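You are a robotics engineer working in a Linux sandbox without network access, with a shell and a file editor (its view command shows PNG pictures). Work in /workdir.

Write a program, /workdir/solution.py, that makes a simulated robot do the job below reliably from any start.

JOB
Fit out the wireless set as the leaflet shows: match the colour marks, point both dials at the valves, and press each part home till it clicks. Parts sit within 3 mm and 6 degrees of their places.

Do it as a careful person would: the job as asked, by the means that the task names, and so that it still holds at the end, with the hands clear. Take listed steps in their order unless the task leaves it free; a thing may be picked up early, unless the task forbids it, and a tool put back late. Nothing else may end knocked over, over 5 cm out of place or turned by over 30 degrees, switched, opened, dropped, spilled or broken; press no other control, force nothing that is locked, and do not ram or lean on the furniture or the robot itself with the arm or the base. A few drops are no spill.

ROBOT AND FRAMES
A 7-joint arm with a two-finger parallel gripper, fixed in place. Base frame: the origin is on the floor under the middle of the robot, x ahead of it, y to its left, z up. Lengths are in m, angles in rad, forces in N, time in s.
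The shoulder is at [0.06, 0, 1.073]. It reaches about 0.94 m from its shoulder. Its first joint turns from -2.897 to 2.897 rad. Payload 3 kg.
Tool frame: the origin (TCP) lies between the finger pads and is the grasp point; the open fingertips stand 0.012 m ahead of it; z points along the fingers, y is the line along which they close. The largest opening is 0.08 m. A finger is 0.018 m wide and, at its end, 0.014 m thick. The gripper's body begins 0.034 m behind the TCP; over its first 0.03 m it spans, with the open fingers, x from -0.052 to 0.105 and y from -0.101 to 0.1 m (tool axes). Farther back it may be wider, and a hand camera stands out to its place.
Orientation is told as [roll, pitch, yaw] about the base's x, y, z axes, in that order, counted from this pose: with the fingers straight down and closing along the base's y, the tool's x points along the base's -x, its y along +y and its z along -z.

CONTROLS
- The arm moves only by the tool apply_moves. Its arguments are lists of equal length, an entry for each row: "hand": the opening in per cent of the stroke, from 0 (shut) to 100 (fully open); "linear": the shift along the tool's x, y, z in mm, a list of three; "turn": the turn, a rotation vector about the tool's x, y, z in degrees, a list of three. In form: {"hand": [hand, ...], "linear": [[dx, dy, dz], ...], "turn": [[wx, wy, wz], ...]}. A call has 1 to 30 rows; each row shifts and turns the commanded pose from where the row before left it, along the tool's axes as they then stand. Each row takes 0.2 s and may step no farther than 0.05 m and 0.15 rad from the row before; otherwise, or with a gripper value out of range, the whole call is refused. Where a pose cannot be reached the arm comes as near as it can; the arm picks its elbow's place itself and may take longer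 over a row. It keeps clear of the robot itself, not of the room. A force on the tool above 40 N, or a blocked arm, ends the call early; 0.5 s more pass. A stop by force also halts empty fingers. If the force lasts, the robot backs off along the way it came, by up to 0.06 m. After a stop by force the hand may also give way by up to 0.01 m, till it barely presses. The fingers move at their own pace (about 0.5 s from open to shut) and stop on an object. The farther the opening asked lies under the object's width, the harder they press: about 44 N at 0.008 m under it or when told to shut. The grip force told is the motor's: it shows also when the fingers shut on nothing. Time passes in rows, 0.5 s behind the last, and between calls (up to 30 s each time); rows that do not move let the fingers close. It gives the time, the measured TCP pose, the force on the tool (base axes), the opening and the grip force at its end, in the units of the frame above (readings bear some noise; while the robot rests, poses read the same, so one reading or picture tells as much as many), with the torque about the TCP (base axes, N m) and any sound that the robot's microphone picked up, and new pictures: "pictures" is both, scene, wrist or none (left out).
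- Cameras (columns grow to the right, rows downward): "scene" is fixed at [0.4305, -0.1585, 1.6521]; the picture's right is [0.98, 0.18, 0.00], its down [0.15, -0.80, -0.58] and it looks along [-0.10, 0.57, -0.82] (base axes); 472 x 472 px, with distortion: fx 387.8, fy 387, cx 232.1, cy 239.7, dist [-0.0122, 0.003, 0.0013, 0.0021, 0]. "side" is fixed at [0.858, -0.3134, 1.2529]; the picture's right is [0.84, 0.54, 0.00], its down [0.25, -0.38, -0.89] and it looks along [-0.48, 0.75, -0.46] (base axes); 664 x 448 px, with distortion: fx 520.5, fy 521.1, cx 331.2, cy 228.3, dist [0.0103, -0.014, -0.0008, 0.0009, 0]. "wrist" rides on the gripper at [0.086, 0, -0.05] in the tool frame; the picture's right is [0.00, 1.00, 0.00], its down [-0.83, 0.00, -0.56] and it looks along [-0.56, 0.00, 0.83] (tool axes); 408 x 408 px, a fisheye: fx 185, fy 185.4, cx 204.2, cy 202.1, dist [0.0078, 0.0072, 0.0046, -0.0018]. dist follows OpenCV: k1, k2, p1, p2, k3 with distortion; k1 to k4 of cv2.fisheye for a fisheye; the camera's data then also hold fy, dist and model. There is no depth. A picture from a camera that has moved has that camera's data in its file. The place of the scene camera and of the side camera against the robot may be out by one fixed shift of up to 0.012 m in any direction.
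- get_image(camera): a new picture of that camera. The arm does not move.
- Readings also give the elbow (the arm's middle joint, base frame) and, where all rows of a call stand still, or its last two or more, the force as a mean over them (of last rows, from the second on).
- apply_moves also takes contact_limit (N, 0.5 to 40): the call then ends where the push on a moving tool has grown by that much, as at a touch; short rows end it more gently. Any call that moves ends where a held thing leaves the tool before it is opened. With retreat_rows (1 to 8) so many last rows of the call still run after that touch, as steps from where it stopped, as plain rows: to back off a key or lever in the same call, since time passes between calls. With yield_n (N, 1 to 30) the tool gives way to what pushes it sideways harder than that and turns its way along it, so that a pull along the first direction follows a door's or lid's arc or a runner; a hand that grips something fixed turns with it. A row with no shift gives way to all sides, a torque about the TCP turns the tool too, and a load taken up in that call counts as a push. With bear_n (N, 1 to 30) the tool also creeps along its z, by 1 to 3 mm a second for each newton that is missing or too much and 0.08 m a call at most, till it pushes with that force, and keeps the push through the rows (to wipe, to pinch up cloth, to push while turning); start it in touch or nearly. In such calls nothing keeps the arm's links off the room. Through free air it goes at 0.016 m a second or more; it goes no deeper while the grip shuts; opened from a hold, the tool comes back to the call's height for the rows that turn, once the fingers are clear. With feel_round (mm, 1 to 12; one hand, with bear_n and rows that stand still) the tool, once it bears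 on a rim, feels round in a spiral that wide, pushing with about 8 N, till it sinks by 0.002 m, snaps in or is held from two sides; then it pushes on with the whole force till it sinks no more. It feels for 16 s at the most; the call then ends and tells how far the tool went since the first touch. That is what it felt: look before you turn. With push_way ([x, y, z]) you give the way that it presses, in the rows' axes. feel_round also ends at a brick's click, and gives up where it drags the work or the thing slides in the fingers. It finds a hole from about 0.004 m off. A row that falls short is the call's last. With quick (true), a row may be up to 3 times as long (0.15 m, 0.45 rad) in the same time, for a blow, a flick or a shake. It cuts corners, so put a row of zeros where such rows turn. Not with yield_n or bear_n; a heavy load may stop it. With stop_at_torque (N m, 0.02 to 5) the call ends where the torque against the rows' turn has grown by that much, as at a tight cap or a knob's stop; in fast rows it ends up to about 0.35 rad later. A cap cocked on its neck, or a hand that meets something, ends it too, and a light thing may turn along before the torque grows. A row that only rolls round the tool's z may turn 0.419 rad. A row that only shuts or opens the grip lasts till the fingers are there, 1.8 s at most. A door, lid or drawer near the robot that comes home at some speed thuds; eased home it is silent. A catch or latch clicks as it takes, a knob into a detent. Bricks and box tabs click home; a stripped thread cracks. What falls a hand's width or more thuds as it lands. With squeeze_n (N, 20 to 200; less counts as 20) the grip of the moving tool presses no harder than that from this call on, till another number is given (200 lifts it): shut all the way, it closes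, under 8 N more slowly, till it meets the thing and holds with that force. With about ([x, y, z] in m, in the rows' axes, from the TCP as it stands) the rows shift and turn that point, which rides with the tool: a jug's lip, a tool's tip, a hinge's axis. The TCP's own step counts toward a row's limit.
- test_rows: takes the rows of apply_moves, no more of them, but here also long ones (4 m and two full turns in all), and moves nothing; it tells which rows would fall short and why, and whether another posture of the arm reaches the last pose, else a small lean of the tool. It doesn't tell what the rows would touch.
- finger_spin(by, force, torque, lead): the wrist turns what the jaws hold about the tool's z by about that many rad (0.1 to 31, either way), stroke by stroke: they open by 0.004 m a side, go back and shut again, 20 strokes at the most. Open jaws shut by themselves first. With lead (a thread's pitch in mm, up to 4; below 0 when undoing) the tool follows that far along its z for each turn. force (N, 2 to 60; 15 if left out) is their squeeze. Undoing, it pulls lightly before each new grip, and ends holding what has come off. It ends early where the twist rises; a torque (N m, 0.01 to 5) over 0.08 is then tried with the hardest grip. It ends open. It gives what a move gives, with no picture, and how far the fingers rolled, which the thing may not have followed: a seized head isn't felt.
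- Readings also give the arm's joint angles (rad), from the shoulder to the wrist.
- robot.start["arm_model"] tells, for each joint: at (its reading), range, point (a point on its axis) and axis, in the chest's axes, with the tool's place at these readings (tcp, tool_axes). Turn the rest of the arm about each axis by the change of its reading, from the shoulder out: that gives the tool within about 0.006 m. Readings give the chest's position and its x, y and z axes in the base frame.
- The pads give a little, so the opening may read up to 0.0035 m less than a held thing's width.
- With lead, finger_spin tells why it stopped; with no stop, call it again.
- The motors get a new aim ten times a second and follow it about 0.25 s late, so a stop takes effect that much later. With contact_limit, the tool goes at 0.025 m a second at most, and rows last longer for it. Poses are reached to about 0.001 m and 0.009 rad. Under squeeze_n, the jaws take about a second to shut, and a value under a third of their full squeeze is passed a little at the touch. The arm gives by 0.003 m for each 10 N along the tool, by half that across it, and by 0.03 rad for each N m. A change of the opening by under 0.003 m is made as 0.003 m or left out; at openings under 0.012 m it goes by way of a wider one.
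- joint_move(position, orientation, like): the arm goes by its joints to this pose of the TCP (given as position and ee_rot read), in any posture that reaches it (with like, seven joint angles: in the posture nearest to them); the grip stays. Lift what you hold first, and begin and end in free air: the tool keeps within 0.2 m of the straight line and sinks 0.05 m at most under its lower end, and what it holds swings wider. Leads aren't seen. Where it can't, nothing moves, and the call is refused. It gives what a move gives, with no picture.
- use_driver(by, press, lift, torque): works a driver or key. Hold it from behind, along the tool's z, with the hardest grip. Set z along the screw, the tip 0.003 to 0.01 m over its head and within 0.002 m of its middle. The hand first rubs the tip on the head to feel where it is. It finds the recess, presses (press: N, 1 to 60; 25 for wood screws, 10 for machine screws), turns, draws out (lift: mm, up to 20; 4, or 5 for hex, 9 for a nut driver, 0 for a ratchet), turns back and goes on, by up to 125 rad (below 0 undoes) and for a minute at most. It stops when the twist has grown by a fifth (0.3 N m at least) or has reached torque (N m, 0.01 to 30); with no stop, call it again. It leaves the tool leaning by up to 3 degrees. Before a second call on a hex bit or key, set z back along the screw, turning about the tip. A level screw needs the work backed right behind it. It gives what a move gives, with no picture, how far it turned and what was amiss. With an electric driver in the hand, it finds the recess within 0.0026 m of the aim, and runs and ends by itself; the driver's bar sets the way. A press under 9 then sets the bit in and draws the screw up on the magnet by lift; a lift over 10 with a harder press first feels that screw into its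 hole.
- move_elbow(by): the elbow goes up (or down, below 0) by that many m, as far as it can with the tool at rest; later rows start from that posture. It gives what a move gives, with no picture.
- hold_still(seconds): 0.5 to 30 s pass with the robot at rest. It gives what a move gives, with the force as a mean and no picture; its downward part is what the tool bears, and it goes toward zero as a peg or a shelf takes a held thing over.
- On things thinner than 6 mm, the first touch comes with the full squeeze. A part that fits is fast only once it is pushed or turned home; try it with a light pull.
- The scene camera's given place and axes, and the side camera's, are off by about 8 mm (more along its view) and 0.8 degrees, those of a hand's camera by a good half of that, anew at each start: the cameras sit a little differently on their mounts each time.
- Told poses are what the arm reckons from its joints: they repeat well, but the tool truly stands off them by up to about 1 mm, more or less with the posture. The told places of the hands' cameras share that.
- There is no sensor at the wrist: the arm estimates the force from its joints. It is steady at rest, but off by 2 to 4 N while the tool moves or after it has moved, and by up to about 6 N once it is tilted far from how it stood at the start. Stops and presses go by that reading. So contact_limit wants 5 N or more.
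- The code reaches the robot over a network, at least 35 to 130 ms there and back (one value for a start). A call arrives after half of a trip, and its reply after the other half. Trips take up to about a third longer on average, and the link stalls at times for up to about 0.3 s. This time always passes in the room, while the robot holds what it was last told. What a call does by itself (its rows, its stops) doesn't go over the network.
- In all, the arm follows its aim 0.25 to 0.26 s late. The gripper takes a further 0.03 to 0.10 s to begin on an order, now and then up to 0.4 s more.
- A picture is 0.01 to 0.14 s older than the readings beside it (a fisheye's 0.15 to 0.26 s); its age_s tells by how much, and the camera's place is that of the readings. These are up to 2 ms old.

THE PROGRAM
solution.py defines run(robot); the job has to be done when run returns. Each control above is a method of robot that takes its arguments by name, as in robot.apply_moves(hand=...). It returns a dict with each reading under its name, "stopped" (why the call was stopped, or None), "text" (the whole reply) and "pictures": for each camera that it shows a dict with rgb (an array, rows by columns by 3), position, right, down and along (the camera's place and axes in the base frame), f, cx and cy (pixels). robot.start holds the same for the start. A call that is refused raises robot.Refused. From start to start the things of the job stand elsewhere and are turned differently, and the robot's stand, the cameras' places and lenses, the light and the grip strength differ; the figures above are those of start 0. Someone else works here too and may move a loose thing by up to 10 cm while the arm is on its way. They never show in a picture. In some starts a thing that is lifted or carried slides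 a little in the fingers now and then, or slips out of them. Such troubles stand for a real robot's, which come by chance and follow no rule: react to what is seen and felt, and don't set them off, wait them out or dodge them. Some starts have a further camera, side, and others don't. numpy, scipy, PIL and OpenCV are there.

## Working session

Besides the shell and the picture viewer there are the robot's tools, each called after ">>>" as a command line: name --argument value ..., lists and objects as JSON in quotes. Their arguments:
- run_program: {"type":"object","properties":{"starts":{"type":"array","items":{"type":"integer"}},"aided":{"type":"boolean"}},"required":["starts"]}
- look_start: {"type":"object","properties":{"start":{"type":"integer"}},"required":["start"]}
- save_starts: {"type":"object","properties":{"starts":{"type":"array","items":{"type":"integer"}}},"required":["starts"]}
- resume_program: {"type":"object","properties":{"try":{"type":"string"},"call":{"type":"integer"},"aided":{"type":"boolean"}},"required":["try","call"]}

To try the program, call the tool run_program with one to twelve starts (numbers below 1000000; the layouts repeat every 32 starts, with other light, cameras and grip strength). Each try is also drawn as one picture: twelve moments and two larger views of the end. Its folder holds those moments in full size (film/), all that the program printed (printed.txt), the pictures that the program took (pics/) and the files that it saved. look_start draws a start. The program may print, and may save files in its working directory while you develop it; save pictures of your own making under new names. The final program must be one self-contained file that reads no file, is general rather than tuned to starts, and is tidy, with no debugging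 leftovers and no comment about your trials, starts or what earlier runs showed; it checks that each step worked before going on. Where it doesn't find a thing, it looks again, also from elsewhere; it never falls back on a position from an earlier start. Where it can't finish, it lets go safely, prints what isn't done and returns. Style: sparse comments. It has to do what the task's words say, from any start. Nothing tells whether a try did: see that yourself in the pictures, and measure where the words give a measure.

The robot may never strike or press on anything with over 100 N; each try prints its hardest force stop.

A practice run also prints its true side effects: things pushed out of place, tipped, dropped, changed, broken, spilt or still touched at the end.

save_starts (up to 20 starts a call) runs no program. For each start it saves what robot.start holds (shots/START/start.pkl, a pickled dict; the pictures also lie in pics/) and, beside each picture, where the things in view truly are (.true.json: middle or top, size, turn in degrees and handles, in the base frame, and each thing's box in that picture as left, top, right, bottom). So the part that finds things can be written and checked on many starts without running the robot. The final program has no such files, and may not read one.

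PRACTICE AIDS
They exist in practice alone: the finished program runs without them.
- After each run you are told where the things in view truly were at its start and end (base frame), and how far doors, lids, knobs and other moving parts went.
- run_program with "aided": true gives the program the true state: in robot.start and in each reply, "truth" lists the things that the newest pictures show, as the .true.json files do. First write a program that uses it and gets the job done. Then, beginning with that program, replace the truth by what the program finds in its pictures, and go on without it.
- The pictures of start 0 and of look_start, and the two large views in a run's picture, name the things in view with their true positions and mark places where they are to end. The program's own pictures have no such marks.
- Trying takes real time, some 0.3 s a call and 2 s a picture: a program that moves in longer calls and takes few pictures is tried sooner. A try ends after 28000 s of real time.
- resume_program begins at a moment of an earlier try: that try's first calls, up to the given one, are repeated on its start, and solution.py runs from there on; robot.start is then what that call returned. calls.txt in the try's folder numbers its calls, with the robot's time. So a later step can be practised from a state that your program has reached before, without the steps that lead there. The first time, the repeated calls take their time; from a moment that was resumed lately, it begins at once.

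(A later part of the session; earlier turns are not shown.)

>>> run_program --starts '[7,9,18,20,21,23,27,29,30,31,4,43]' --aided true

```text
start 7: the program ran to its end; ended at 948 s after 653 calls; force stops 0; side effects: none; picture: runs/024_start7/film.png
truly, at the start (base frame, m): silver valve middle [0.131, 0.676, 0.791], turned -44.0 degrees; blue valve middle [0.44, 0.787, 0.758], turned 55.0 degrees; silver valve middle [0.205, 0.704, 0.791], turned -44.0 degrees; orange valve middle [0.292, 0.831, 0.758], turned -120.0 degrees; silver valve middle [0.178, 0.63, 0.791], turned -44.0 degrees; red coil middle [0.342, 0.361, 0.748], turned 2.0 degrees; yellow coil middle [0.714, 0.399, 0.748], turned -122.0 degrees; green coil middle [0.782, 0.342, 0.748], turned -28.0 degrees; crystal detector middle [0.488, 0.203, 0.748], turned 131.0 degrees; white link plug middle [0.284, 0.444, 0.748], turned 152.0 degrees; white link plug middle [0.4, 0.303, 0.748], turned 158.0 degrees; tuning dial middle [0.297, 0.553, 0.752], turned -42.0 degrees; tuning dial middle [0.431, 0.405, 0.752], turned 20.0 degrees; small cream knob middle [0.219, 0.537, 0.75], turned 62.0 degrees; small cream knob middle [0.485, 0.332, 0.75], turned 38.0 degrees; small cream knob middle [0.584, 0.11, 0.75], turned -154.0 degrees
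truly, at the end (base frame, m): silver valve middle [0.478, 0.696, 0.824], turned 39.0 degrees; blue valve middle [0.523, 0.652, 0.824], turned -56.0 degrees; silver valve middle [0.566, 0.607, 0.824], turned 148.0 degrees; orange valve middle [0.609, 0.564, 0.824], turned -82.0 degrees; silver valve middle [0.653, 0.52, 0.824], turned -103.0 degrees; red coil middle [0.433, 0.648, 0.815], turned -46.0 degrees; yellow coil middle [0.471, 0.609, 0.817], turned -45.0 degrees; green coil middle [0.509, 0.571, 0.819], turned -45.0 degrees; crystal detector middle [0.546, 0.534, 0.803], turned 135.0 degrees; white link plug middle [0.61, 0.471, 0.8], turned -45.0 degrees; white link plug middle [0.579, 0.502, 0.8], turned -43.0 degrees; tuning dial middle [0.385, 0.594, 0.794], turned -45.0 degrees; tuning dial middle [0.552, 0.427, 0.794], turned -46.0 degrees; small cream knob middle [0.504, 0.475, 0.793], turned 32.0 degrees; small cream knob middle [0.468, 0.51, 0.793], turned 131.0 degrees; small cream knob middle [0.433, 0.546, 0.793], turned -139.0 degrees
All parts clicked home.

start 9: the program ran to its end; ended at 922 s after 647 calls; force stops 0; side effects: none; picture: runs/024_start9/film.png
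truly, at the start (base frame, m): silver valve middle [0.552, 0.453, 0.791], turned -90.0 degrees; blue valve middle [0.822, 0.432, 0.758], turned 24.0 degrees; silver valve middle [0.624, 0.42, 0.791], turned -90.0 degrees; orange valve middle [0.699, 0.492, 0.758], turned -34.0 degrees; silver valve middle [0.552, 0.387, 0.791], turned -90.0 degrees; red coil middle [0.451, -0.203, 0.748], turned 15.0 degrees; yellow coil middle [0.796, -0.103, 0.748], turned -86.0 degrees; green coil middle [0.408, -0.091, 0.748], turned -43.0 degrees; crystal detector middle [0.501, -0.124, 0.748], turned -10.0 degrees; white link plug middle [0.643, -0.266, 0.748], turned -100.0 degrees; white link plug middle [0.709, -0.163, 0.748], turned 93.0 degrees; tuning dial middle [0.408, 0.289, 0.752], turned 94.0 degrees; tuning dial middle [0.522, 0.273, 0.752], turned 12.0 degrees; small cream knob middle [0.46, 0.148, 0.75], turned 161.0 degrees; small cream knob middle [0.434, -0.269, 0.75], turned 78.0 degrees; small cream knob middle [0.528, 0.159, 0.75], turned -142.0 degrees
truly, at the end (base frame, m): silver valve middle [0.781, 0.129, 0.824], turned -66.0 degrees; blue valve middle [0.78, 0.192, 0.824], turned -86.0 degrees; silver valve middle [0.78, 0.006, 0.824], turned 100.0 degrees; orange valve middle [0.78, 0.068, 0.824], turned -147.0 degrees; silver valve middle [0.78, 0.254, 0.824], turned 55.0 degrees; red coil middle [0.714, 0.252, 0.815], turned 89.0 degrees; yellow coil middle [0.714, 0.198, 0.817], turned 90.0 degrees; green coil middle [0.714, 0.144, 0.819], turned 90.0 degrees; crystal detector middle [0.714, 0.092, 0.803], turned -90.0 degrees; white link plug middle [0.714, 0.046, 0.8], turned -90.0 degrees; white link plug middle [0.714, 0.002, 0.8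], turned -90.0 degrees; tuning dial middle [0.642, 0.012, 0.794], turned -89.0 degrees; tuning dial middle [0.642, 0.248, 0.794], turned -90.0 degrees; small cream knob middle [0.642, 0.08, 0.793], turned 66.0 degrees; small cream knob middle [0.642, 0.13, 0.793], turned 81.0 degrees; small cream knob middle [0.642, 0.18, 0.793], turned 129.0 degrees
All parts clicked home.

start 18: the program ran to its end; ended at 1183 s after 810 calls; force stops 1, the hardest at 40 N; side effects: none; picture: runs/024_start18/film.png
truly, at the start (base frame, m): silver valve middle [0.569, 0.49, 0.758], turned -129.0 degrees; blue valve middle [0.739, 0.237, 0.758], turned 167.0 degrees; silver valve middle [0.638, 0.32, 0.791], turned -75.0 degrees; orange valve middle [0.861, 0.359, 0.758], turned 50.0 degrees; silver valve middle [0.484, 0.243, 0.758], turned 80.0 degrees; red coil middle [0.764, -0.407, 0.748], turned 1.0 degrees; yellow coil middle [0.484, 0.016, 0.748], turned 23.0 degrees; green coil middle [0.493, -0.249, 0.748], turned 51.0 degrees; crystal detector middle [0.801, -0.342, 0.748], turned -54.0 degrees; white link plug middle [0.767, -0.258, 0.748], turned 161.0 degrees; white link plug middle [0.671, -0.417, 0.748], turned -116.0 degrees; tuning dial middle [0.486, 0.138, 0.752], turned -133.0 degrees; tuning dial middle [0.585, 0.076, 0.752], turned -92.0 degrees; small cream knob middle [0.56, -0.026, 0.75], turned -62.0 degrees; small cream knob middle [0.499, -0.091, 0.75], turned 19.0 degrees; small cream knob middle [0.565, -0.107, 0.75], turned 94.0 degrees
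truly, at the end (base frame, m): silver valve middle [0.83, 0.104, 0.824], turned 93.0 degrees; blue valve middle [0.831, 0.043, 0.824], turned -98.0 degrees; silver valve middle [0.829, -0.144, 0.824], turned 158.0 degrees; orange valve middle [0.83, -0.082, 0.824], turned -154.0 degrees; silver valve middle [0.83, -0.02, 0.824], turned -22.0 degrees; red coil middle [0.764, 0.102, 0.815], turned 89.0 degrees; yellow coil middle [0.764, 0.048, 0.817], turned 90.0 degrees; green coil middle [0.764, -0.006, 0.819], turned 89.0 degrees; crystal detector middle [0.764, -0.058, 0.803], turned 90.0 degrees; white link plug middle [0.764, -0.148, 0.8], turned -91.0 degrees; white link plug middle [0.764, -0.104, 0.8], turned -91.0 degrees; tuning dial middle [0.692, -0.138, 0.794], turned -90.0 degrees; tuning dial middle [0.692, 0.098, 0.794], turned -90.0 degrees; small cream knob middle [0.692, 0.03, 0.793], turned -100.0 degrees; small cream knob middle [0.692, -0.02, 0.793], turned -18.0 degrees; small cream knob middle [0.692, -0.07, 0.793], turned 56.0 degrees
detector: the detector slipped out of the hand
All parts clicked home.

start 20: the program ran to its end; ended at 1005 s after 653 calls; force stops 0; side effects: none; picture: runs/024_start20/film.png
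truly, at the start (base frame, m): silver valve middle [0.456, 0.375, 0.758], turned 161.0 degrees; blue valve middle [0.624, 0.204, 0.791], turned -90.0 degrees; silver valve middle [0.624, 0.27, 0.791], turned -90.0 degrees; orange valve middle [0.774, 0.353, 0.758], turned 154.0 degrees; silver valve middle [0.466, 0.31, 0.758], turned 107.0 degrees; red coil middle [0.448, -0.227, 0.748], turned -84.0 degrees; yellow coil middle [0.483, -0.132, 0.748], turned 140.0 degrees; green coil middle [0.475, -0.446, 0.748], turned 126.0 degrees; crystal detector middle [0.434, -0.03, 0.748], turned 134.0 degrees; white link plug middle [0.776, -0.31, 0.748], turned 93.0 degrees; white link plug middle [0.815, -0.386, 0.748], turned -109.0 degrees; tuning dial middle [0.464, 0.043, 0.752], turned 44.0 degrees; tuning dial middle [0.553, 0.003, 0.752], turned -177.0 degrees; small cream knob middle [0.546, 0.135, 0.75], turned 28.0 degrees; small cream knob middle [0.373, -0.189, 0.75], turned -15.0 degrees; small cream knob middle [0.558, -0.084, 0.75], turned 34.0 degrees
truly, at the end (base frame, m): silver valve middle [0.78, -0.02, 0.824], turned -177.0 degrees; blue valve middle [0.78, 0.042, 0.824], turned 113.0 degrees; silver valve middle [0.78, 0.104, 0.824], turned -151.0 degrees; orange valve middle [0.781, -0.081, 0.824], turned -105.0 degrees; silver valve middle [0.78, -0.144, 0.824], turned 84.0 degrees; red coil middle [0.714, 0.102, 0.815], turned 91.0 degrees; yellow coil middle [0.714, 0.048, 0.817], turned 90.0 degrees; green coil middle [0.714, -0.006, 0.819], turned 90.0 degrees; crystal detector middle [0.714, -0.058, 0.803], turned -90.0 degrees; white link plug middle [0.714, -0.148, 0.8], turned -90.0 degrees; white link plug middle [0.714, -0.104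, 0.8], turned -92.0 degrees; tuning dial middle [0.642, 0.098, 0.794], turned -94.0 degrees; tuning dial middle [0.642, -0.138, 0.794], turned -90.0 degrees; small cream knob middle [0.642, -0.07, 0.793], turned -42.0 degrees; small cream knob middle [0.642, 0.03, 0.793], turned 3.0 degrees; small cream knob middle [0.642, -0.02, 0.793], turned -18.0 degrees
red: no clear way
All parts clicked home.

start 21: the program ran to its end; ended at 1042 s after 669 calls; force stops 1, the hardest at 40 N; side effects: none; picture: runs/024_start21/film.png
truly, at the start (base frame, m): silver valve middle [0.496, 0.434, 0.758], turned -100.0 degrees; blue valve middle [0.699, 0.306, 0.791], turned -94.0 degrees; silver valve middle [0.704, 0.372, 0.791], turned -94.0 degrees; orange valve middle [0.709, 0.438, 0.791], turned -94.0 degrees; silver valve middle [0.409, 0.327, 0.758], turned 137.0 degrees; red coil middle [0.423, -0.028, 0.748], turned -73.0 degrees; yellow coil middle [0.466, -0.226, 0.748], turned 116.0 degrees; green coil middle [0.551, -0.056, 0.748], turned -146.0 degrees; crystal detector middle [0.489, -0.013, 0.748], turned 86.0 degrees; white link plug middle [0.838, -0.201, 0.748], turned 164.0 degrees; white link plug middle [0.392, -0.205, 0.748], turned -91.0 degrees; tuning dial middle [0.546, 0.25, 0.752], turned -104.0 degrees; tuning dial middle [0.535, 0.063, 0.752], turned -121.0 degrees; small cream knob middle [0.747, -0.188, 0.75], turned -52.0 degrees; small cream knob middle [0.496, 0.141, 0.75], turned -21.0 degrees; small cream knob middle [0.645, -0.321, 0.75], turned -47.0 degrees
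truly, at the end (base frame, m): silver valve middle [0.779, 0.08, 0.824], turned 149.0 degrees; blue valve middle [0.78, 0.141, 0.824], turned -112.0 degrees; silver valve middle [0.78, -0.044, 0.824], turned -123.0 degrees; orange valve middle [0.78, 0.018, 0.824], turned -121.0 degrees; silver valve middle [0.78, 0.204, 0.824], turned 104.0 degrees; red coil middle [0.714, 0.202, 0.815], turned 90.0 degrees; yellow coil middle [0.714, 0.148, 0.817], turned 89.0 degrees; green coil middle [0.714, 0.094, 0.819], turned 89.0 degrees; crystal detector middle [0.714, 0.042, 0.803], turned 90.0 degrees; white link plug middle [0.714, -0.048, 0.8], turned -90.0 degrees; white link plug middle [0.714, -0.004, 0.8], turned -90.0 degrees; tuning dial middle [0.642, 0.198, 0.794], turned -87.0 degrees; tuning dial middle [0.642, -0.038, 0.794], turned -90.0 degrees; small cream knob middle [0.642, 0.13, 0.793], turned -55.0 degrees; small cream knob middle [0.642, 0.03, 0.793], turned 19.0 degrees; small cream knob middle [0.642, 0.08, 0.793], turned -83.0 degrees
link: the link slipped out of the hand
All parts clicked home.

start 23: the program ran to its end; ended at 851 s after 597 calls; force stops 0; side effects: none; picture: runs/024_start23/film.png
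truly, at the start (base frame, m): silver valve middle [0.533, 0.424, 0.791], turned -82.0 degrees; blue valve middle [0.758, 0.292, 0.758], turned -107.0 degrees; silver valve middle [0.73, 0.424, 0.758], turned 98.0 degrees; orange valve middle [0.6, 0.466, 0.791], turned -82.0 degrees; silver valve middle [0.542, 0.358, 0.791], turned -82.0 degrees; red coil middle [0.79, -0.26, 0.748], turned 83.0 degrees; yellow coil middle [0.398, -0.033, 0.748], turned 45.0 degrees; green coil middle [0.766, -0.151, 0.748], turned 163.0 degrees; crystal detector middle [0.459, -0.182, 0.748], turned 21.0 degrees; white link plug middle [0.472, -0.274, 0.748], turned 7.0 degrees; white link plug middle [0.646, -0.325, 0.748], turned -155.0 degrees; tuning dial middle [0.544, 0.233, 0.752], turned -117.0 degrees; tuning dial middle [0.533, 0.121, 0.752], turned 22.0 degrees; small cream knob middle [0.406, 0.204, 0.75], turned -156.0 degrees; small cream knob middle [0.555, -0.038, 0.75], turned -155.0 degrees; small cream knob middle [0.511, 0.027, 0.75], turned -5.0 degrees
truly, at the end (base frame, m): silver valve middle [0.78, 0.08, 0.824], turned -55.0 degrees; blue valve middle [0.78, 0.143, 0.824], turned -148.0 degrees; silver valve middle [0.78, -0.044, 0.824], turned -105.0 degrees; orange valve middle [0.78, 0.018, 0.824], turned -103.0 degrees; silver valve middle [0.781, 0.204, 0.824], turned 154.0 degrees; red coil middle [0.714, 0.202, 0.815], turned 88.0 degrees; yellow coil middle [0.714, 0.148, 0.817], turned 90.0 degrees; green coil middle [0.714, 0.094, 0.819], turned 90.0 degrees; crystal detector middle [0.714, 0.042, 0.803], turned -90.0 degrees; white link plug middle [0.714, -0.004, 0.8], turned -90.0 degrees; white link plug middle [0.714, -0.048, 0.8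], turned -90.0 degrees; tuning dial middle [0.642, -0.038, 0.794], turned -90.0 degrees; tuning dial middle [0.642, 0.198, 0.794], turned -90.0 degrees; small cream knob middle [0.642, 0.03, 0.793], turned 124.0 degrees; small cream knob middle [0.642, 0.08, 0.793], turned 128.0 degrees; small cream knob middle [0.642, 0.13, 0.793], turned -88.0 degrees
All parts clicked home.

start 27: the program ran to its end; ended at 1209 s after 750 calls; force stops 0; side effects: none; picture: runs/024_start27/film.png
truly, at the start (base frame, m): silver valve middle [0.155, 0.722, 0.758], turned 148.0 degrees; blue valve middle [0.332, 0.621, 0.791], turned -45.0 degrees; silver valve middle [0.439, 0.773, 0.758], turned 44.0 degrees; orange valve middle [0.311, 0.812, 0.758], turned 94.0 degrees; silver valve middle [0.134, 0.538, 0.758], turned -80.0 degrees; red coil middle [0.742, 0.4, 0.748], turned -115.0 degrees; yellow coil middle [0.754, 0.176, 0.748], turned 40.0 degrees; green coil middle [0.641, 0.084, 0.748], turned -18.0 degrees; crystal detector middle [0.79, 0.244, 0.748], turned -48.0 degrees; white link plug middle [0.498, 0.16, 0.748], turned 163.0 degrees; white link plug middle [0.453, 0.358, 0.748], turned 165.0 degrees; tuning dial middle [0.273, 0.374, 0.752], turned -127.0 degrees; tuning dial middle [0.368, 0.447, 0.752], turned -43.0 degrees; small cream knob middle [0.338, 0.532, 0.75], turned 102.0 degrees; small cream knob middle [0.495, 0.293, 0.75], turned 71.0 degrees; small cream knob middle [0.578, 0.121, 0.75], turned 5.0 degrees
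truly, at the end (base frame, m): silver valve middle [0.601, 0.573, 0.824], turned 130.0 degrees; blue valve middle [0.557, 0.617, 0.824], turned 24.0 degrees; silver valve middle [0.514, 0.661, 0.824], turned -146.0 degrees; orange valve middle [0.645, 0.529, 0.824], turned 153.0 degrees; silver valve middle [0.688, 0.486, 0.824], turned -108.0 degrees; red coil middle [0.468, 0.612, 0.815], turned -45.0 degrees; yellow coil middle [0.506, 0.574, 0.817], turned -45.0 degrees; green coil middle [0.544, 0.536, 0.819], turned -45.0 degrees; crystal detector middle [0.581, 0.499, 0.803], turned -45.0 degrees; white link plug middle [0.614, 0.467, 0.8], turned -45.0 degrees; white link plug middle [0.645, 0.436, 0.8], turned -45.0 degrees; tuning dial middle [0.587, 0.392, 0.794], turned -46.0 degrees; tuning dial middle [0.42, 0.559, 0.794], turned -46.0 degrees; small cream knob middle [0.539, 0.44, 0.793], turned -45.0 degrees; small cream knob middle [0.468, 0.511, 0.793], turned 172.0 degrees; small cream knob middle [0.503, 0.475, 0.793], turned 94.0 degrees
orange: the arm fell short
orange: the arm fell short
All parts clicked home.

start 29: the program ran to its end; ended at 1025 s after 670 calls; force stops 0; side effects: none; picture: runs/024_start29/film.png
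truly, at the start (base frame, m): silver valve middle [0.518, 0.352, 0.791], turned -82.0 degrees; blue valve middle [0.603, 0.265, 0.791], turned -82.0 degrees; silver valve middle [0.594, 0.33, 0.791], turned -82.0 degrees; orange valve middle [0.837, 0.317, 0.758], turned -71.0 degrees; silver valve middle [0.449, 0.296, 0.758], turned 141.0 degrees; red coil middle [0.612, -0.373, 0.748], turned -17.0 degrees; yellow coil middle [0.376, -0.252, 0.748], turned -137.0 degrees; green coil middle [0.749, -0.233, 0.748], turned 64.0 degrees; crystal detector middle [0.424, -0.1, 0.748], turned 89.0 degrees; white link plug middle [0.47, -0.244, 0.748], turned 22.0 degrees; white link plug middle [0.434, -0.382, 0.748], turned -100.0 degrees; tuning dial middle [0.547, 0.102, 0.752], turned -76.0 degrees; tuning dial middle [0.466, 0.122, 0.752], turned -82.0 degrees; small cream knob middle [0.539, 0.003, 0.75], turned 7.0 degrees; small cream knob middle [0.536, -0.055, 0.75], turned -37.0 degrees; small cream knob middle [0.74, -0.351, 0.75], turned -12.0 degrees
truly, at the end (base frame, m): silver valve middle [0.78, 0.154, 0.824], turned 125.0 degrees; blue valve middle [0.78, 0.092, 0.824], turned -172.0 degrees; silver valve middle [0.78, 0.03, 0.824], turned 113.0 degrees; orange valve middle [0.78, -0.032, 0.824], turned -154.0 degrees; silver valve middle [0.78, -0.094, 0.824], turned -154.0 degrees; red coil middle [0.714, 0.152, 0.815], turned -90.0 degrees; yellow coil middle [0.714, 0.098, 0.817], turned 89.0 degrees; green coil middle [0.714, 0.044, 0.819], turned 90.0 degrees; crystal detector middle [0.714, -0.008, 0.803], turned -90.0 degrees; white link plug middle [0.714, -0.098, 0.8], turned -90.0 degrees; white link plug middle [0.714, -0.054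, 0.8], turned -90.0 degrees; tuning dial middle [0.642, -0.088, 0.794], turned -90.0 degrees; tuning dial middle [0.642, 0.148, 0.794], turned -90.0 degrees; small cream knob middle [0.642, -0.02, 0.793], turned 0.0 degrees; small cream knob middle [0.642, 0.03, 0.793], turned 27.0 degrees; small cream knob middle [0.642, 0.08, 0.793], turned -50.0 degrees
yellow: no clear way
All parts clicked home.

start 30: the program ran to its end; ended at 1929 s after 1131 calls; force stops 1, the hardest at 40 N; side effects: none; picture: runs/024_start30/film.png
truly, at the start (base frame, m): silver valve middle [0.124, 0.627, 0.758], turned -95.0 degrees; blue valve middle [0.391, 0.732, 0.758], turned 24.0 degrees; silver valve middle [0.286, 0.738, 0.791], turned -45.0 degrees; orange valve middle [0.156, 0.795, 0.758], turned 123.0 degrees; silver valve middle [0.235, 0.61, 0.758], turned -126.0 degrees; red coil middle [0.482, 0.458, 0.748], turned 137.0 degrees; yellow coil middle [0.528, 0.413, 0.748], turned -88.0 degrees; green coil middle [0.722, 0.202, 0.748], turned -174.0 degrees; crystal detector middle [0.436, 0.234, 0.748], turned -50.0 degrees; white link plug middle [0.827, 0.405, 0.748], turned -93.0 degrees; white link plug middle [0.478, 0.363, 0.748], turned -68.0 degrees; tuning dial middle [0.299, 0.518, 0.752], turned 57.0 degrees; tuning dial middle [0.338, 0.383, 0.752], turned -66.0 degrees; small cream knob middle [0.372, 0.285, 0.75], turned -18.0 degrees; small cream knob middle [0.362, 0.477, 0.75], turned 1.0 degrees; small cream knob middle [0.413, 0.497, 0.75], turned -119.0 degrees
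truly, at the end (base frame, m): silver valve middle [0.601, 0.643, 0.824], turned -126.0 degrees; blue valve middle [0.556, 0.686, 0.824], turned 9.0 degrees; silver valve middle [0.513, 0.731, 0.824], turned -126.0 degrees; orange valve middle [0.645, 0.599, 0.824], turned 102.0 degrees; silver valve middle [0.689, 0.556, 0.824], turned -117.0 degrees; red coil middle [0.468, 0.682, 0.815], turned -45.0 degrees; yellow coil middle [0.506, 0.644, 0.817], turned -45.0 degrees; green coil middle [0.544, 0.606, 0.819], turned -44.0 degrees; crystal detector middle [0.581, 0.569, 0.803], turned -45.0 degrees; white link plug middle [0.645, 0.506, 0.8], turned -45.0 degrees; white link plug middle [0.614, 0.537, 0.8], turned -44.0 degrees; tuning dial middle [0.42, 0.628, 0.794], turned -44.0 degrees; tuning dial middle [0.587, 0.462, 0.794], turned -48.0 degrees; small cream knob middle [0.539, 0.509, 0.793], turned 31.0 degrees; small cream knob middle [0.504, 0.545, 0.793], turned -63.0 degrees; small cream knob middle [0.468, 0.58, 0.793], turned 172.0 degrees
link: the link slipped out of the hand
red: the red slipped out of the hand
All parts clicked home.

start 31: the program ran to its end; ended at 1111 s after 755 calls; force stops 0; side effects: none; picture: runs/024_start31/film.png
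truly, at the start (base frame, m): silver valve middle [0.468, 0.501, 0.791], turned -92.0 degrees; blue valve middle [0.536, 0.4, 0.791], turned -92.0 degrees; silver valve middle [0.73, 0.458, 0.758], turned 94.0 degrees; orange valve middle [0.684, 0.546, 0.758], turned 133.0 degrees; silver valve middle [0.465, 0.436, 0.791], turned -92.0 degrees; red coil middle [0.701, -0.08, 0.748], turned -9.0 degrees; yellow coil middle [0.827, -0.083, 0.748], turned -108.0 degrees; green coil middle [0.452, 0.105, 0.748], turned -137.0 degrees; crystal detector middle [0.495, -0.27, 0.748], turned 172.0 degrees; white link plug middle [0.479, -0.17, 0.748], turned 142.0 degrees; white link plug middle [0.403, -0.038, 0.748], turned -117.0 degrees; tuning dial middle [0.62, 0.406, 0.752], turned -84.0 degrees; tuning dial middle [0.398, 0.286, 0.752], turned -102.0 degrees; small cream knob middle [0.545, 0.255, 0.75], turned 66.0 degrees; small cream knob middle [0.677, 0.371, 0.75], turned 2.0 degrees; small cream knob middle [0.53, 0.087, 0.75], turned -138.0 degrees
truly, at the end (base frame, m): silver valve middle [0.78, 0.304, 0.824], turned 162.0 degrees; blue valve middle [0.78, 0.242, 0.824], turned 130.0 degrees; silver valve middle [0.78, 0.056, 0.824], turned -75.0 degrees; orange valve middle [0.779, 0.118, 0.824], turned -162.0 degrees; silver valve middle [0.78, 0.18, 0.824], turned 120.0 degrees; red coil middle [0.714, 0.302, 0.815], turned -90.0 degrees; yellow coil middle [0.714, 0.248, 0.817], turned 90.0 degrees; green coil middle [0.714, 0.194, 0.819], turned -90.0 degrees; crystal detector middle [0.714, 0.142, 0.803], turned -90.0 degrees; white link plug middle [0.714, 0.052, 0.8], turned -90.0 degrees; white link plug middle [0.714, 0.096, 0.8],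 turned -90.0 degrees; tuning dial middle [0.642, 0.062, 0.794], turned -89.0 degrees; tuning dial middle [0.642, 0.298, 0.794], turned -91.0 degrees; small cream knob middle [0.642, 0.18, 0.793], turned 45.0 degrees; small cream knob middle [0.642, 0.13, 0.793], turned -127.0 degrees; small cream knob middle [0.642, 0.23, 0.793], turned 167.0 degrees
yellow: no clear way
yellow: no clear way
yellow: no clear way
All parts clicked home.

start 4: the program ran to its end; ended at 834 s after 574 calls; force stops 0; side effects: none; picture: runs/024_start4/film.png
truly, at the start (base frame, m): silver valve middle [0.494, 0.475, 0.758], turned 55.0 degrees; blue valve middle [0.712, 0.398, 0.791], turned -108.0 degrees; silver valve middle [0.732, 0.461, 0.791], turned -108.0 degrees; orange valve middle [0.752, 0.524, 0.791], turned -108.0 degrees; silver valve middle [0.653, 0.452, 0.791], turned -108.0 degrees; red coil middle [0.786, -0.075, 0.748], turned 85.0 degrees; yellow coil middle [0.551, -0.037, 0.748], turned 81.0 degrees; green coil middle [0.845, -0.184, 0.748], turned -139.0 degrees; crystal detector middle [0.533, 0.103, 0.748], turned 77.0 degrees; white link plug middle [0.441, 0.134, 0.748], turned 114.0 degrees; white link plug middle [0.466, -0.122, 0.748], turned 24.0 degrees; tuning dial middle [0.468, 0.249, 0.752], turned 144.0 degrees; tuning dial middle [0.572, 0.215, 0.752], turned -53.0 degrees; small cream knob middle [0.569, 0.313, 0.75], turned 21.0 degrees; small cream knob middle [0.518, -0.186, 0.75], turned -177.0 degrees; small cream knob middle [0.537, -0.099, 0.75], turned 33.0 degrees
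truly, at the end (base frame, m): silver valve middle [0.83, 0.304, 0.824], turned 152.0 degrees; blue valve middle [0.831, 0.242, 0.824], turned -104.0 degrees; silver valve middle [0.83, 0.18, 0.824], turned 177.0 degrees; orange valve middle [0.83, 0.118, 0.824], turned 174.0 degrees; silver valve middle [0.829, 0.056, 0.824], turned 82.0 degrees; red coil middle [0.764, 0.302, 0.815], turned -89.0 degrees; yellow coil middle [0.764, 0.248, 0.817], turned -90.0 degrees; green coil middle [0.764, 0.194, 0.819], turned -90.0 degrees; crystal detector middle [0.764, 0.142, 0.803], turned -90.0 degrees; white link plug middle [0.764, 0.096, 0.8], turned -90.0 degrees; white link plug middle [0.764, 0.052, 0.8], turned -90.0 degrees; tuning dial middle [0.692, 0.062, 0.794], turned -90.0 degrees; tuning dial middle [0.692, 0.298, 0.794], turned -86.0 degrees; small cream knob middle [0.692, 0.23, 0.793], turned -159.0 degrees; small cream knob middle [0.692, 0.18, 0.793], turned -123.0 degrees; small cream knob middle [0.692, 0.13, 0.793], turned 33.0 degrees
All parts clicked home.

start 43: the program ran to its end; ended at 1341 s after 728 calls; force stops 0; side effects: none; picture: runs/024_start43/film.png
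truly, at the start (base frame, m): silver valve middle [0.42, -0.131, 0.758], turned -165.0 degrees; blue valve middle [0.725, -0.304, 0.763], turned -69.0 degrees; silver valve middle [0.71, -0.225, 0.791], turned -126.0 degrees; orange valve middle [0.749, -0.171, 0.791], turned -126.0 degrees; silver valve middle [0.633, -0.209, 0.791], turned -126.0 degrees; red coil middle [0.065, -0.549, 0.748], turned 17.0 degrees; yellow coil middle [0.325, -0.686, 0.748], turned -85.0 degrees; green coil middle [0.158, -0.427, 0.748], turned -36.0 degrees; crystal detector middle [0.315, -0.802, 0.748], turned 91.0 degrees; white link plug middle [0.283, -0.747, 0.748], turned 119.0 degrees; white link plug middle [0.341, -0.382, 0.748], turned -146.0 degrees; tuning dial middle [0.491, -0.266, 0.752], turned -122.0 degrees; tuning dial middle [0.335, -0.266, 0.752], turned 18.0 degrees; small cream knob middle [0.287, -0.335, 0.75], turned -92.0 degrees; small cream knob middle [0.433, -0.212, 0.75], turned 54.0 degrees; small cream knob middle [0.27, -0.44, 0.75], turned 82.0 degrees
truly, at the end (base frame, m): silver valve middle [0.42, -0.131, 0.758], turned -165.0 degrees; blue valve middle [0.726, -0.304, 0.763], turned -66.0 degrees; silver valve middle [0.594, -0.064, 0.783], turned 117.0 degrees; orange valve middle [0.489, -0.238, 0.783], turned 55.0 degrees; silver valve middle [0.633, -0.209, 0.791], turned -126.0 degrees; red coil middle [0.065, -0.549, 0.748], turned 17.0 degrees; yellow coil middle [0.325, -0.686, 0.748], turned -85.0 degrees; green coil middle [0.158, -0.427, 0.748], turned -36.0 degrees; crystal detector middle [0.499, -0.511, 0.803], turned -135.0 degrees; white link plug middle [0.436, -0.574, 0.801], turned -132.0 degrees; white link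 plug middle [0.467, -0.543, 0.8], turned -133.0 degrees; tuning dial middle [0.559, -0.349, 0.794], turned -135.0 degrees; tuning dial middle [0.392, -0.516, 0.794], turned -135.0 degrees; small cream knob middle [0.44, -0.468, 0.793], turned -110.0 degrees; small cream knob middle [0.475, -0.433, 0.793], turned -11.0 degrees; small cream knob middle [0.511, -0.397, 0.793], turned 70.0 degrees
link: the link slipped out of the hand
link: lost sight of a link
link: lost sight of a link
link: no way to get at one
link: no way to get at one
link: no way to get at one
link: lost sight of a link
link: no way to get at one
Not done: the link at +128 mm from the set's middle.
Not done: the green at -14 mm from the set's middle.
Not done: the yellow at -68 mm from the set's middle.
Not done: the red at -122 mm from the set's middle.
Not done: the silver at -124 mm from the set's middle.
Not done: the blue at -62 mm from the set's middle.
Not done: the silver at +0 mm from the set's middle.
Not done: the orange at +62 mm from the set's middle.
Not done: the silver at +124 mm from the set's middle.
ABORT
```

```bash
cd /workdir; for s in 20 21 30 4; do echo == $s; awk '/PLAN fit dial/{p=1} /PLAN.*(link|detector)/{p=0} p' runs/024_start$s/log.txt | grep -v survey | sed 's/ model ERR.*//' | cut -c1-150; done
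```

```text
== 20
 114  535 PLAN fit dial [ -63. -245.   12.] -> [-118.  -67.] c0.3 (az133 ln15 cam+15) (az-0 ln15 cam+15)
 119  544 recheck dial 0.98 0.98 moved [-0.1  0.1  0. ] 0.04 ERR [ 0.7 -0.8  1.1] tilt 0/0
 122  549 gripped 30.7 32.0 [ 0.2 -0.2  0.3] [-0.8  0.3  2.8]
 127  563 align dial 0.66 d [1.  0.3 1.8] [-0.3 -0.4 -0.2] set 0.78 [0.7 0.2 0. ]
 131  572 press 6.96 [-2.5  3.5  9.6] [0.6 0.1 4.5]
 131  572 try 3.46 [-2.5  3.5  9.6]
 132  574 press 6.56 [-2.5  2.5 19.2] [ 1.5 -0.5  9.1]
 133  577   >> None ['heard: snap'] [-7.1  0.6 24.8] w 30.7
 133  577 press 5.56 [-7.1  0.6 24.8] [ 1.5 -0.6 11.6]
 136  581 PLAN fit dial [ -23. -156.   12.] -> [118. -67.] c0.4 (az73 ln0 cam+0) (az-73 ln0 cam+0)
 141  589 recheck dial 0.92 0.92 moved [-0.2  0.4  0. ] 0.13 ERR [ 0.2 -0.5  1.2] tilt 0/0
 145  594 gripped 30.7 32.0 [ 0.3 -0.3 -0.2] [-1.2  1.2  4.5]
 150  605 align dial 0.82 d [0.3 0.2 0.4] [-0.1  0.1 -0. ] set 0.73 [-0.2  0.2 -0.2]
 153  613 press 3.43 [-0.8  1.6  4.2] [ 0.2 -0.1  1.6]
 154  615 press 3.33 [-1.7  0.   9.7] [ 0.5 -0.5  4.6]
 154  615 try -0.17 [-1.7  0.   9.7]
 155  617 press 3.13 [-6.3  1.  20.1] [ 0.9 -0.6  9.4]
 156  620   >> None ['heard: snap'] [-4.2  0.6 23.5] w 30.7
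 156  620 press 2.23 [-4.2  0.6 23.5] [ 2.2 -1.1 11.6]
== 21
 140  685 PLAN fit dial [-170. -163.   12.] -> [-118.  -67.] c0.2 (az136 ln0 cam+0) (az-101 ln0 cam+0)
 145  695 recheck dial 0.93 0.93 moved [-0.   0.2 -0.1] 0.09 ERR [ 0.3 -0.4 -0.4] tilt 0/0
 150  702 gripped 30.8 32.0 [-0.1 -0.   0.6] [ 0.4 -0.1  1. ]
 155  714 align dial 0.7 d [ 0.2 -0.1  0.2] [ 0.1  0.1 -0.1] set 0.73 [ 0.   0.1 -0.1]
 158  721 press 3.51 [-1.5 -0.1  3.5] [ 0.3 -0.5  1.7]
 159  724 press 3.31 [-3.  -1.4 11.1] [ 0.6 -0.2  4.9]
 159  724 try -0.19 [-3.  -1.4 11.1]
 160  729   >> None ['heard: snap'] [-6.7 -1.9 19.7] w 30.8
 160  729 press 2.21 [-6.7 -1.9 19.7] [1.  0.4 8.8]
 163  736 PLAN fit dial [  17. -174.   12.] -> [118. -67.] c0.3 (az105 ln15 cam+15) (az135 ln15 cam+15)
 168  744 recheck dial 0.93 0.93 moved [-0.6  0.1 -0.1] 0.07 ERR [-0.9 -0.7 -0.4] tilt 0/0
 171  750 gripped 30.8 32.0 [-0.3  0.   0.2] [ 0.2 -0.2  2. ]
 176  760 align dial 0.68 d [-0.2  0.1 -0.3] [-0.1 -0.  -0. ] set 0.78 [-0.3 -0.4  0.5]
 179  767 press 3.49 [ 0.9 -0.9  5.1] [ 0.3 -0.   0.9]
 180  769 press 3.49 [-1.4 -1.1 10.2] [ 0.6 -0.   3.6]
 180  769 try -0.01 [-1.4 -1.1 10.2]
 181  772 press 3.29 [-3.1 -0.3 20.7] [0.9 0.4 8.4]
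 182  774   >> None ['heard: snap'] [-6.   0.4 24.8] w 30.8
 182  774 press 2.29 [-6.   0.4 24.8] [ 1.4  0.4 10.2]
== 30
 142  620 PLAN fit dial [-125. -232.   12.] -> [-118.  -67.] c0.1 (az168 ln0 cam+0) (az-19 ln0 cam-0)
 147  629 recheck dial 0.96 0.96 moved [ 0.4  0.1 -0. ] 0.06 ERR [-0.4 -0.3 -0.4] tilt 0/0
 150  632 gripped 30.9 32.0 [0.1 0.1 0.2] [0.9 0.5 0.6]
 155  644 align dial 0.78 d [-0.1  0.1 -0.1] [-0.1  0.1  0. ] set 0.72 [-0.1 -0.1  0.2]
 158  650 press 3.38 [ 2.3 -1.6  3.2] [-0.   0.5  1.6]
 159  652 press 3.28 [ 0.1 -2.4  8.3] [-0.2  1.   5. ]
 160  654 press 3.28 [ 1.2 -1.3 11.1] [-0.2  1.6  6.5]
 160  654 try -0.22 [ 1.2 -1.3 11.1]
 161  656 press 3.18 [-2.8 -5.9 20.2] [-0.5  2.1 11.4]
 162  659   >> None ['heard: snap'] [-2.7 -3.8 22.8] w 30.9
 162  659 press 2.08 [-2.7 -3.8 22.8] [-0.2  3.3 13.4]
 165  664 PLAN fit dial [  -1. -299.   12.] -> [118. -67.] c0.3 (az144 ln15 cam+15) (az165 ln15 cam+15)
 170  673 recheck dial 0.96 0.96 moved [0.  0.2 0. ] 0.08 ERR [-0.2 -0.1 -0.3] tilt 0/0
 173  677 gripped 30.9 32.0 [-0.1  0.4  0.2] [ 2.6 -0.9  0.2]
 178  688 align dial 0.72 d [-0.2  0.1 -0.2] [-0.1 -0.   0. ] set 0.72 [ 0.3 -0.2  0.1]
 181  697 press 3.89 [ 1.1 -2.6  4.3] [-0.2  0.6  2.4]
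 182  699 press 3.79 [-0.3 -3.   9.2] [-0.4  1.2  5.3]
 183  701 press 3.69 [-2.5 -2.5 12.3] [-0.2  1.9  6.7]
 183  701 try 0.19 [-2.5 -2.5 12.3]
 184  703 press 3.59 [-3.  -4.8 19.7] [ 0.3  2.5 11.6]
 185  706   >> None ['heard: snap'] [-3.2 -4.1 24.2] w 30.9
 185  706 press 2.79 [-3.2 -4.1 24.2] [ 0.9  3.5 14.1]
== 4
 152  681 PLAN fit dial [ -35. -188.   12.] -> [-118.  -67.] c0.2 (az114 ln0 cam-0) (az62 ln0 cam+0)
 157  691 recheck dial 0.93 0.93 moved [-0.2 -0.3 -0. ] 0.15 ERR [-1.1 -0.6 -0.3] tilt 0/0
 162  699 gripped 30.9 32.0 [0.9 0.4 0. ] [-1.1 -0.4 -1.6]
 167  710 align dial 0.91 d [-0.1  0.1 -0.2] [ 0.1 -0.  -0.1] set 0.85 [-0.   0.6 -0. ]
 170  717 press 3.69 [-0.2 -0.8  4.1] [0.3 0.1 2.2]
 171  720 press 3.69 [-3.6 -2.4  9.7] [0.5 0.1 5.3]
 171  720 try 0.19 [-3.6 -2.4  9.7]
 172  722 press 3.49 [-6.6 -2.1 16.9] [ 1.5  0.6 10.1]
 173  725   >> None ['heard: snap'] [-5.6 -2.2 22.8] w 30.9
 173  725 press 2.59 [-5.6 -2.2 22.8] [ 2.8  1.  13.8]
 176  730 PLAN fit dial [ -69. -292.   12.] -> [118. -67.] c0.3 (az84 ln15 cam+15) (az-150 ln15 cam+15)
 181  739 recheck dial 0.96 0.96 moved [ 0.1 -0.3  0. ] 0.02 ERR [-0.8 -0.1 -0.2] tilt 0/0
 186  745 gripped 30.9 32.0 [-0.3 -0.8 -0.6] [-0.4 -1.8  0. ]
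 191  762 align dial 0.82 d [-0.6  0.1 -1.3] [-0.   0.4 -0. ] set 0.75 [ 0.1  0.4 -0.4]
 194  769 press 4.29 [ 0.1 -0.1  3.5] [0.3 0.4 2.8]
 195  771 press 4.19 [-1.8  0.3  8.8] [0.5 0.3 6.1]
 196  773 press 4.09 [-1.5 -1.  12.4] [1.  0.2 7.5]
 196  773 try 0.59 [-1.5 -1.  12.4]
 197  776   >> None ['heard: snap'] [-4.9 -1.4 19.6] w 30.9
 197  776 press 2.89 [-4.9 -1.4 19.6] [ 1.1  0.3 11.3]
```

```bash
cd /workdir && awk '/PLAN.*(link|detector)/{p=1} p' runs/024_start43/log.txt | sed 's/; the commanded pose.*one//' | cut -c1-230 | head -130
```

```text
 159  645 PLAN stage detector [377.  84.   8.] -> [-344. -245.] c4.2 (az-136 ln20 cam-20) (az90 ln20 cam-20)
 167  661 inspect detector 0.58 0.83 moved [ 0.8 -0.7  0. ] 1.43 ERR [ 0.6 -0.7  0.3] tilt 90/89
 167  663 PLAN stage detector [377.  85.   8.] -> [-344. -245.] c4.1 (az-134 ln20 cam-20) (az90 ln20 cam-20)
 171  673 recheck detector 0.73 0.73 moved [ 0.2 -0.9  0.1] 0.12 ERR [ 0.8 -1.6  0.4] tilt 90/89
 176  681 gripped 33.5 34.0 [-0.4 -0.1  0.1] [0.1 0.3 0.3]
 182  709 put [0.3 0.3 0.2] [-1.1 -1.2  0.3]
 184  712 PLAN fit detector [-344. -245.    8.] -> [38.  5.] c0.3 (az-90 ln49 cam+49) (az-0 ln41 cam-41)
 188  722 recheck detector 0.87 0.87 moved [ 0.2 -0.4 -0. ] 0.1 ERR [-0.8  0.7  0.1] tilt 90/89
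 191  727 gripped 33.5 34.0 [ 0.2  0.2 -0.1] [ 0.  -0.1 -1.1]
 196  746 align detector 0.54 d [ 0.2 -0.2  0.3] [ 0.3 -0.  -0.1] set 0.6 [ 0.6  0.9 -0.2] model ERR [ 0.6 -0.2  3.7] tilt 0/2 fit ERR [ 0.8 -0.3  3.4] tilt 0/2
 199  755 press 8.86 [-1.5  1.6  9.9] [ 0.3 -0.7  3.6]
 199  755 try 5.36 [-1.5  1.6  9.9]
 200  759   >> None ['heard: snap'] [-2.7  1.3 14.7] w 33.5
 200  759 press 6.96 [-2.7  1.3 14.7] [-0.4 -1.8  6.7]
 203  768 PLAN stage link [  52. -197.    8.] -> [-344. -245.] c3.5 (az78 ln10 cam+10) (az180 ln10 cam+10)
 208  779 recheck link 0.92 0.92 moved [ 0.2 -0.4 -0. ] 0.86 ERR [ 1.  -0.1 -0. ] tilt 90/90
 213  785 gripped 34.9 36.0 [-0.4 -0.2 -0.4] [0.3 0.8 0.7]
 218  800 put [ 0.2 -0.1  0.2] [-0.1  0.1  1.2]
 220  803 PLAN fit link [-344. -245.    8.] -> [84.  5.] c0.1 (az-90 ln45 cam+45) (az-0 ln45 cam-45)
 225  810 recheck link 0.98 0.98 moved [-0.  -0.8  0. ] 0.13 ERR [ 0.7 -0.3 -0.2] tilt 90/90
 228  815 gripped 33.1 34.0 [-0.2 -0.1  0.1] [-0.4  0.8 -0.1]
 233  831 align link 0.6 d [-0.4  0.1 -0.5] [-0.1 -0.1  0.1] set 0.48 [ 0.   0.5 -0.2] model ERR [-1.5 -1.7 -0.6] tilt 0/4 fit ERR [-1.7 -1.7 -0. ] tilt 0/4
 235  835 try 11.66 [-2.7  3.4 10.6]
 236  850   >> stopped in row 1: it sank and bears again, or is held from two sides [] [-0.1 -0.2  3.3] w 33.1
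 236  850 felt [ 2.9 -1.   1.6] [-0.1 -0.2  3.3]
 237  852 press 4.76 [-2.1  2.5 13. ] [ 0.  -0.1  4.7]
 238  854 press 4.66 [-3.8  5.8 23.4] [ 0.5 -0.8  9.6]
 239  856 press 4.66 [ 0.1  1.7 26.3] [ 1.5 -2.2 11.2]
 251  872   >> stopped in row 8: the force on the tool changed by as much as was asked; the commanded pose now lies on the row's line, as far along as the tool got [] [-0.7  0.4  2.7] w 0.0
 252  874 press 4.11 [-3.   3.6 11.4] [ 0.3 -0.3  4.9]
 253  876 press 4.01 [-3.9  3.8 19.6] [ 1.  -1.   9.8]
 254  878 press 3.91 [-2.7  4.1 28. ] [ 1.7 -1.9 14.7]
 255  880   >> None ['heard: snap'] [-3.9  5.7 33.2] w 0.0
 255  880 press 3.21 [-3.9  5.7 33.2] [ 2.4 -2.4 18.1]
 255  880 pressed True [0.2 0.5 0.2]
 257  885 PLAN stage link [360.  25.   8.] -> [-344. -245.] c3.4 (az-105 ln10 cam-10) (az90 ln10 cam-10)
 261  896 recheck link 0.82 0.82 moved [ 0.7  0.7 -0.1] 0.67 ERR [ 0.4  0.4 -0.1] tilt 90/90
 264  903 gripped 33.1 34.0 [-0.   0.2 -0.3] [ 1.9 -0.2  1.8]
 270  923 put [-0.1  0.4  0.3] [ 1.5 -0.1  2.2]
 272  925 PLAN fit link [-344. -245.    8.] -> [128.   5.] c0.1 (az-90 ln45 cam+45) (az-0 ln45 cam-45)
 276  933 recheck link 0.99 0.99 moved [-0.2  0.3  0. ] 0.13 ERR [ 0.5 -0.3 -0.2] tilt 90/90
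 281  940 gripped 33.1 34.0 [-0.   0.8 -0.3] [ 1.4  0.  -0.5]
 285  955   >> stopped in row 5: the held thing left the tool [] [-0.2  1.   1.5] w 0.0
 285  955 TROUBLE the link slipped out of the hand
 320 1012 relocate 0.77 [0.2 0.3 0. ] [-0.  -0.  -0.1]
 341 1159 survey 17 gre(222,-308)67 yel(293,-4)58 red(382,-280)72 blu(-272,32)81 ora(-380,-59)64 sil(-188,-316)76 sil(-314,-48)54 sil(-270,-114)53 lin(-459,115)44
 341 1161 travel 4
 349 1222 inspect link 0.46 0.34 moved [-0.  -1.6 -0. ] 0.15 ERR [466.7 298.8 -52. ] tilt 90/0
 349 1222 TROUBLE lost sight of a link
 384 1277 relocate 0.76 [-0.   0.3 -0. ] [ 0. -0.  0.]
 384 1357 survey 10 gre(222,-308)70 yel(293,-4)61 red(382,-280)70 blu(-272,32)78 ora(-379,-59)54 sil(-188,-316)76 sil(-314,-48)57 sil(-270,-114)53 lin(-439,-13)45
 384 1374 PLAN park silver [-314.  -48.   65.] -> [-344. -244.] c28.7 (az79 ln0 cam+0) (az119 ln0 cam-0)
 390 1411 inspect silver 0.61 0.73 moved [ 0.7  0.6 -0. ] 0.05 ERR [ 2.1  0.6 -0. ] tilt 0/0
 390 1423 PLAN park silver [-315.  -48.   65.] -> [-344. -244.] c28.7 (az79 ln0 cam+0) (az160 ln0 cam-0)
 395 1448 recheck silver 0.73 0.73 moved [-0.4  0.  -0. ] 0.07 ERR [ 1.7  0.6 -0. ] tilt 0/0
 398 1454 gripped 38.2 39.47 [0.2 0.1 0. ] [-0.8  0.8  0.6]
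 404 1484 put [-0.1  0.4  0.2] [-0.6  0.9  0.7]
 406 1493 PLAN park orange [-379.  -59.   65.] -> [   0. -196.] c24.9 (az-23 ln10 cam-10) (az75 ln10 cam-10)
 415 1524 inspect orange 0.78 0.84 moved [ 0.1  0.3 -0.1] 0.14 ERR [ 1.3 -0.3 -0. ] tilt 0/0
 415 1532 PLAN park orange [-380.  -59.   65.] -> [-148. -196.] c24.6 (az-1 ln40 cam+40) (az180 ln40 cam+40)
 419 1550 recheck orange 0.92 0.92 moved [-1.  -0.3  0. ] 0.01 ERR [ 0.3 -0.7  0. ] tilt 0/0
 424 1559 gripped 36.4 39.91 [-0.2  0.5 -0.8] [-1.5  1.   0.9]
 430 1587 put [-0.2 -0.   0.3] [ 0.2  0.3 -0.2]
 432 1592 PLAN drag link [-439.  -13.   26.] -> [-366.   38.] c20.6 (az15 ln48 cam+48) (az15 ln48 cam+48)
 432 1593 travel 4
 438 1607 travel 4
 441 1616 inspect link NONE
 441 1616 TROUBLE lost sight of a link
 475 1680 relocate 0.77 [0.1 0.4 0. ] [-0. -0. -0.]
 496 1855 survey 17 gre(222,-308)69 yel(293,-4)56 red(382,-280)73 blu(-272,32)78 ora(-148,-195)65 sil(-188,-316)75 sil(-270,-114)57 sil(-345,-245)53
 496 1856 PLAN none link 128.0
 496 1856 TROUBLE no way to get at one
 496 1860 travel 4
 529 1957 relocate 0.73 [-0.   0.4  0. ] [-0. -0. -0.]
 550 2107 survey 17 gre(222,-308)68 yel(293,-4)58 red(382,-280)72 blu(-273,32)79 ora(-148,-195)68 sil(-188,-316)77 sil(-270,-114)55 sil(-345,-245)53
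 550 2107 PLAN none link 128.0
 550 2107 TROUBLE no way to get at one
 550 2108 travel 4
 582 2189 relocate 0.76 [-0.4  0.3  0. ] [-0. -0. -0.]
 603 2327 survey 17 gre(222,-308)68 yel(293,-4)57 red(382,-280)72 blu(-272,32)80 ora(-148,-195)70 sil(-188,-316)77 sil(-270,-114)57 sil(-345,-245)54
 603 2328 PLAN none link 128.0
 603 2328 TROUBLE no way to get at one
 603 2329 travel 4
 635 2398 relocate 0.76 [-0.1  0.6 -0. ] [ 0. -0.  0.]
 656 2547 survey 17 gre(222,-308)68 yel(293,-4)59 red(382,-280)71 blu(-273,32)81 ora(-148,-195)68 sil(-189,-316)76 sil(-270,-114)58 sil(-346,-245)54 lin(-460,115)41
 656 2552 travel 4
 661 2603 travel 3
 665 2626 inspect link NONE
 665 2626 TROUBLE lost sight of a link
 667 2636 travel 3
 699 2699 relocate 0.77 [-0.2  0.5 -0. ] [ 0. -0.  0.]
 720 2840 survey 17 gre(222,-308)69 yel(292,-4)61 red(382,-280)72 blu(-272,32)82 ora(-148,-195)67 sil(-188,-316)77 sil(-270,-114)58 sil(-346,-245)55
 720 2840 PLAN none link 128.0
 720 2840 TROUBLE no way to get at one
 720 2841 travel 4
 728 2891 review kno 0.95 [-0.2  0.2  0.1] kno 0.98 [-0.1  0.6  0.1] kno 0.96 [0.2 0.7 0.1] dia 0.87 [ 0.4  0.6 -0.8] ptr -3 dia 0.85 [0.1 0.6 0. ] ptr 9 det 0.80 [ 0.6  1.1 -0.2] lin 0.94 [ 0.2  0.2 -0.5]
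 728 2891 DONE 7 troubles 7
 728 2891 ABORT
```

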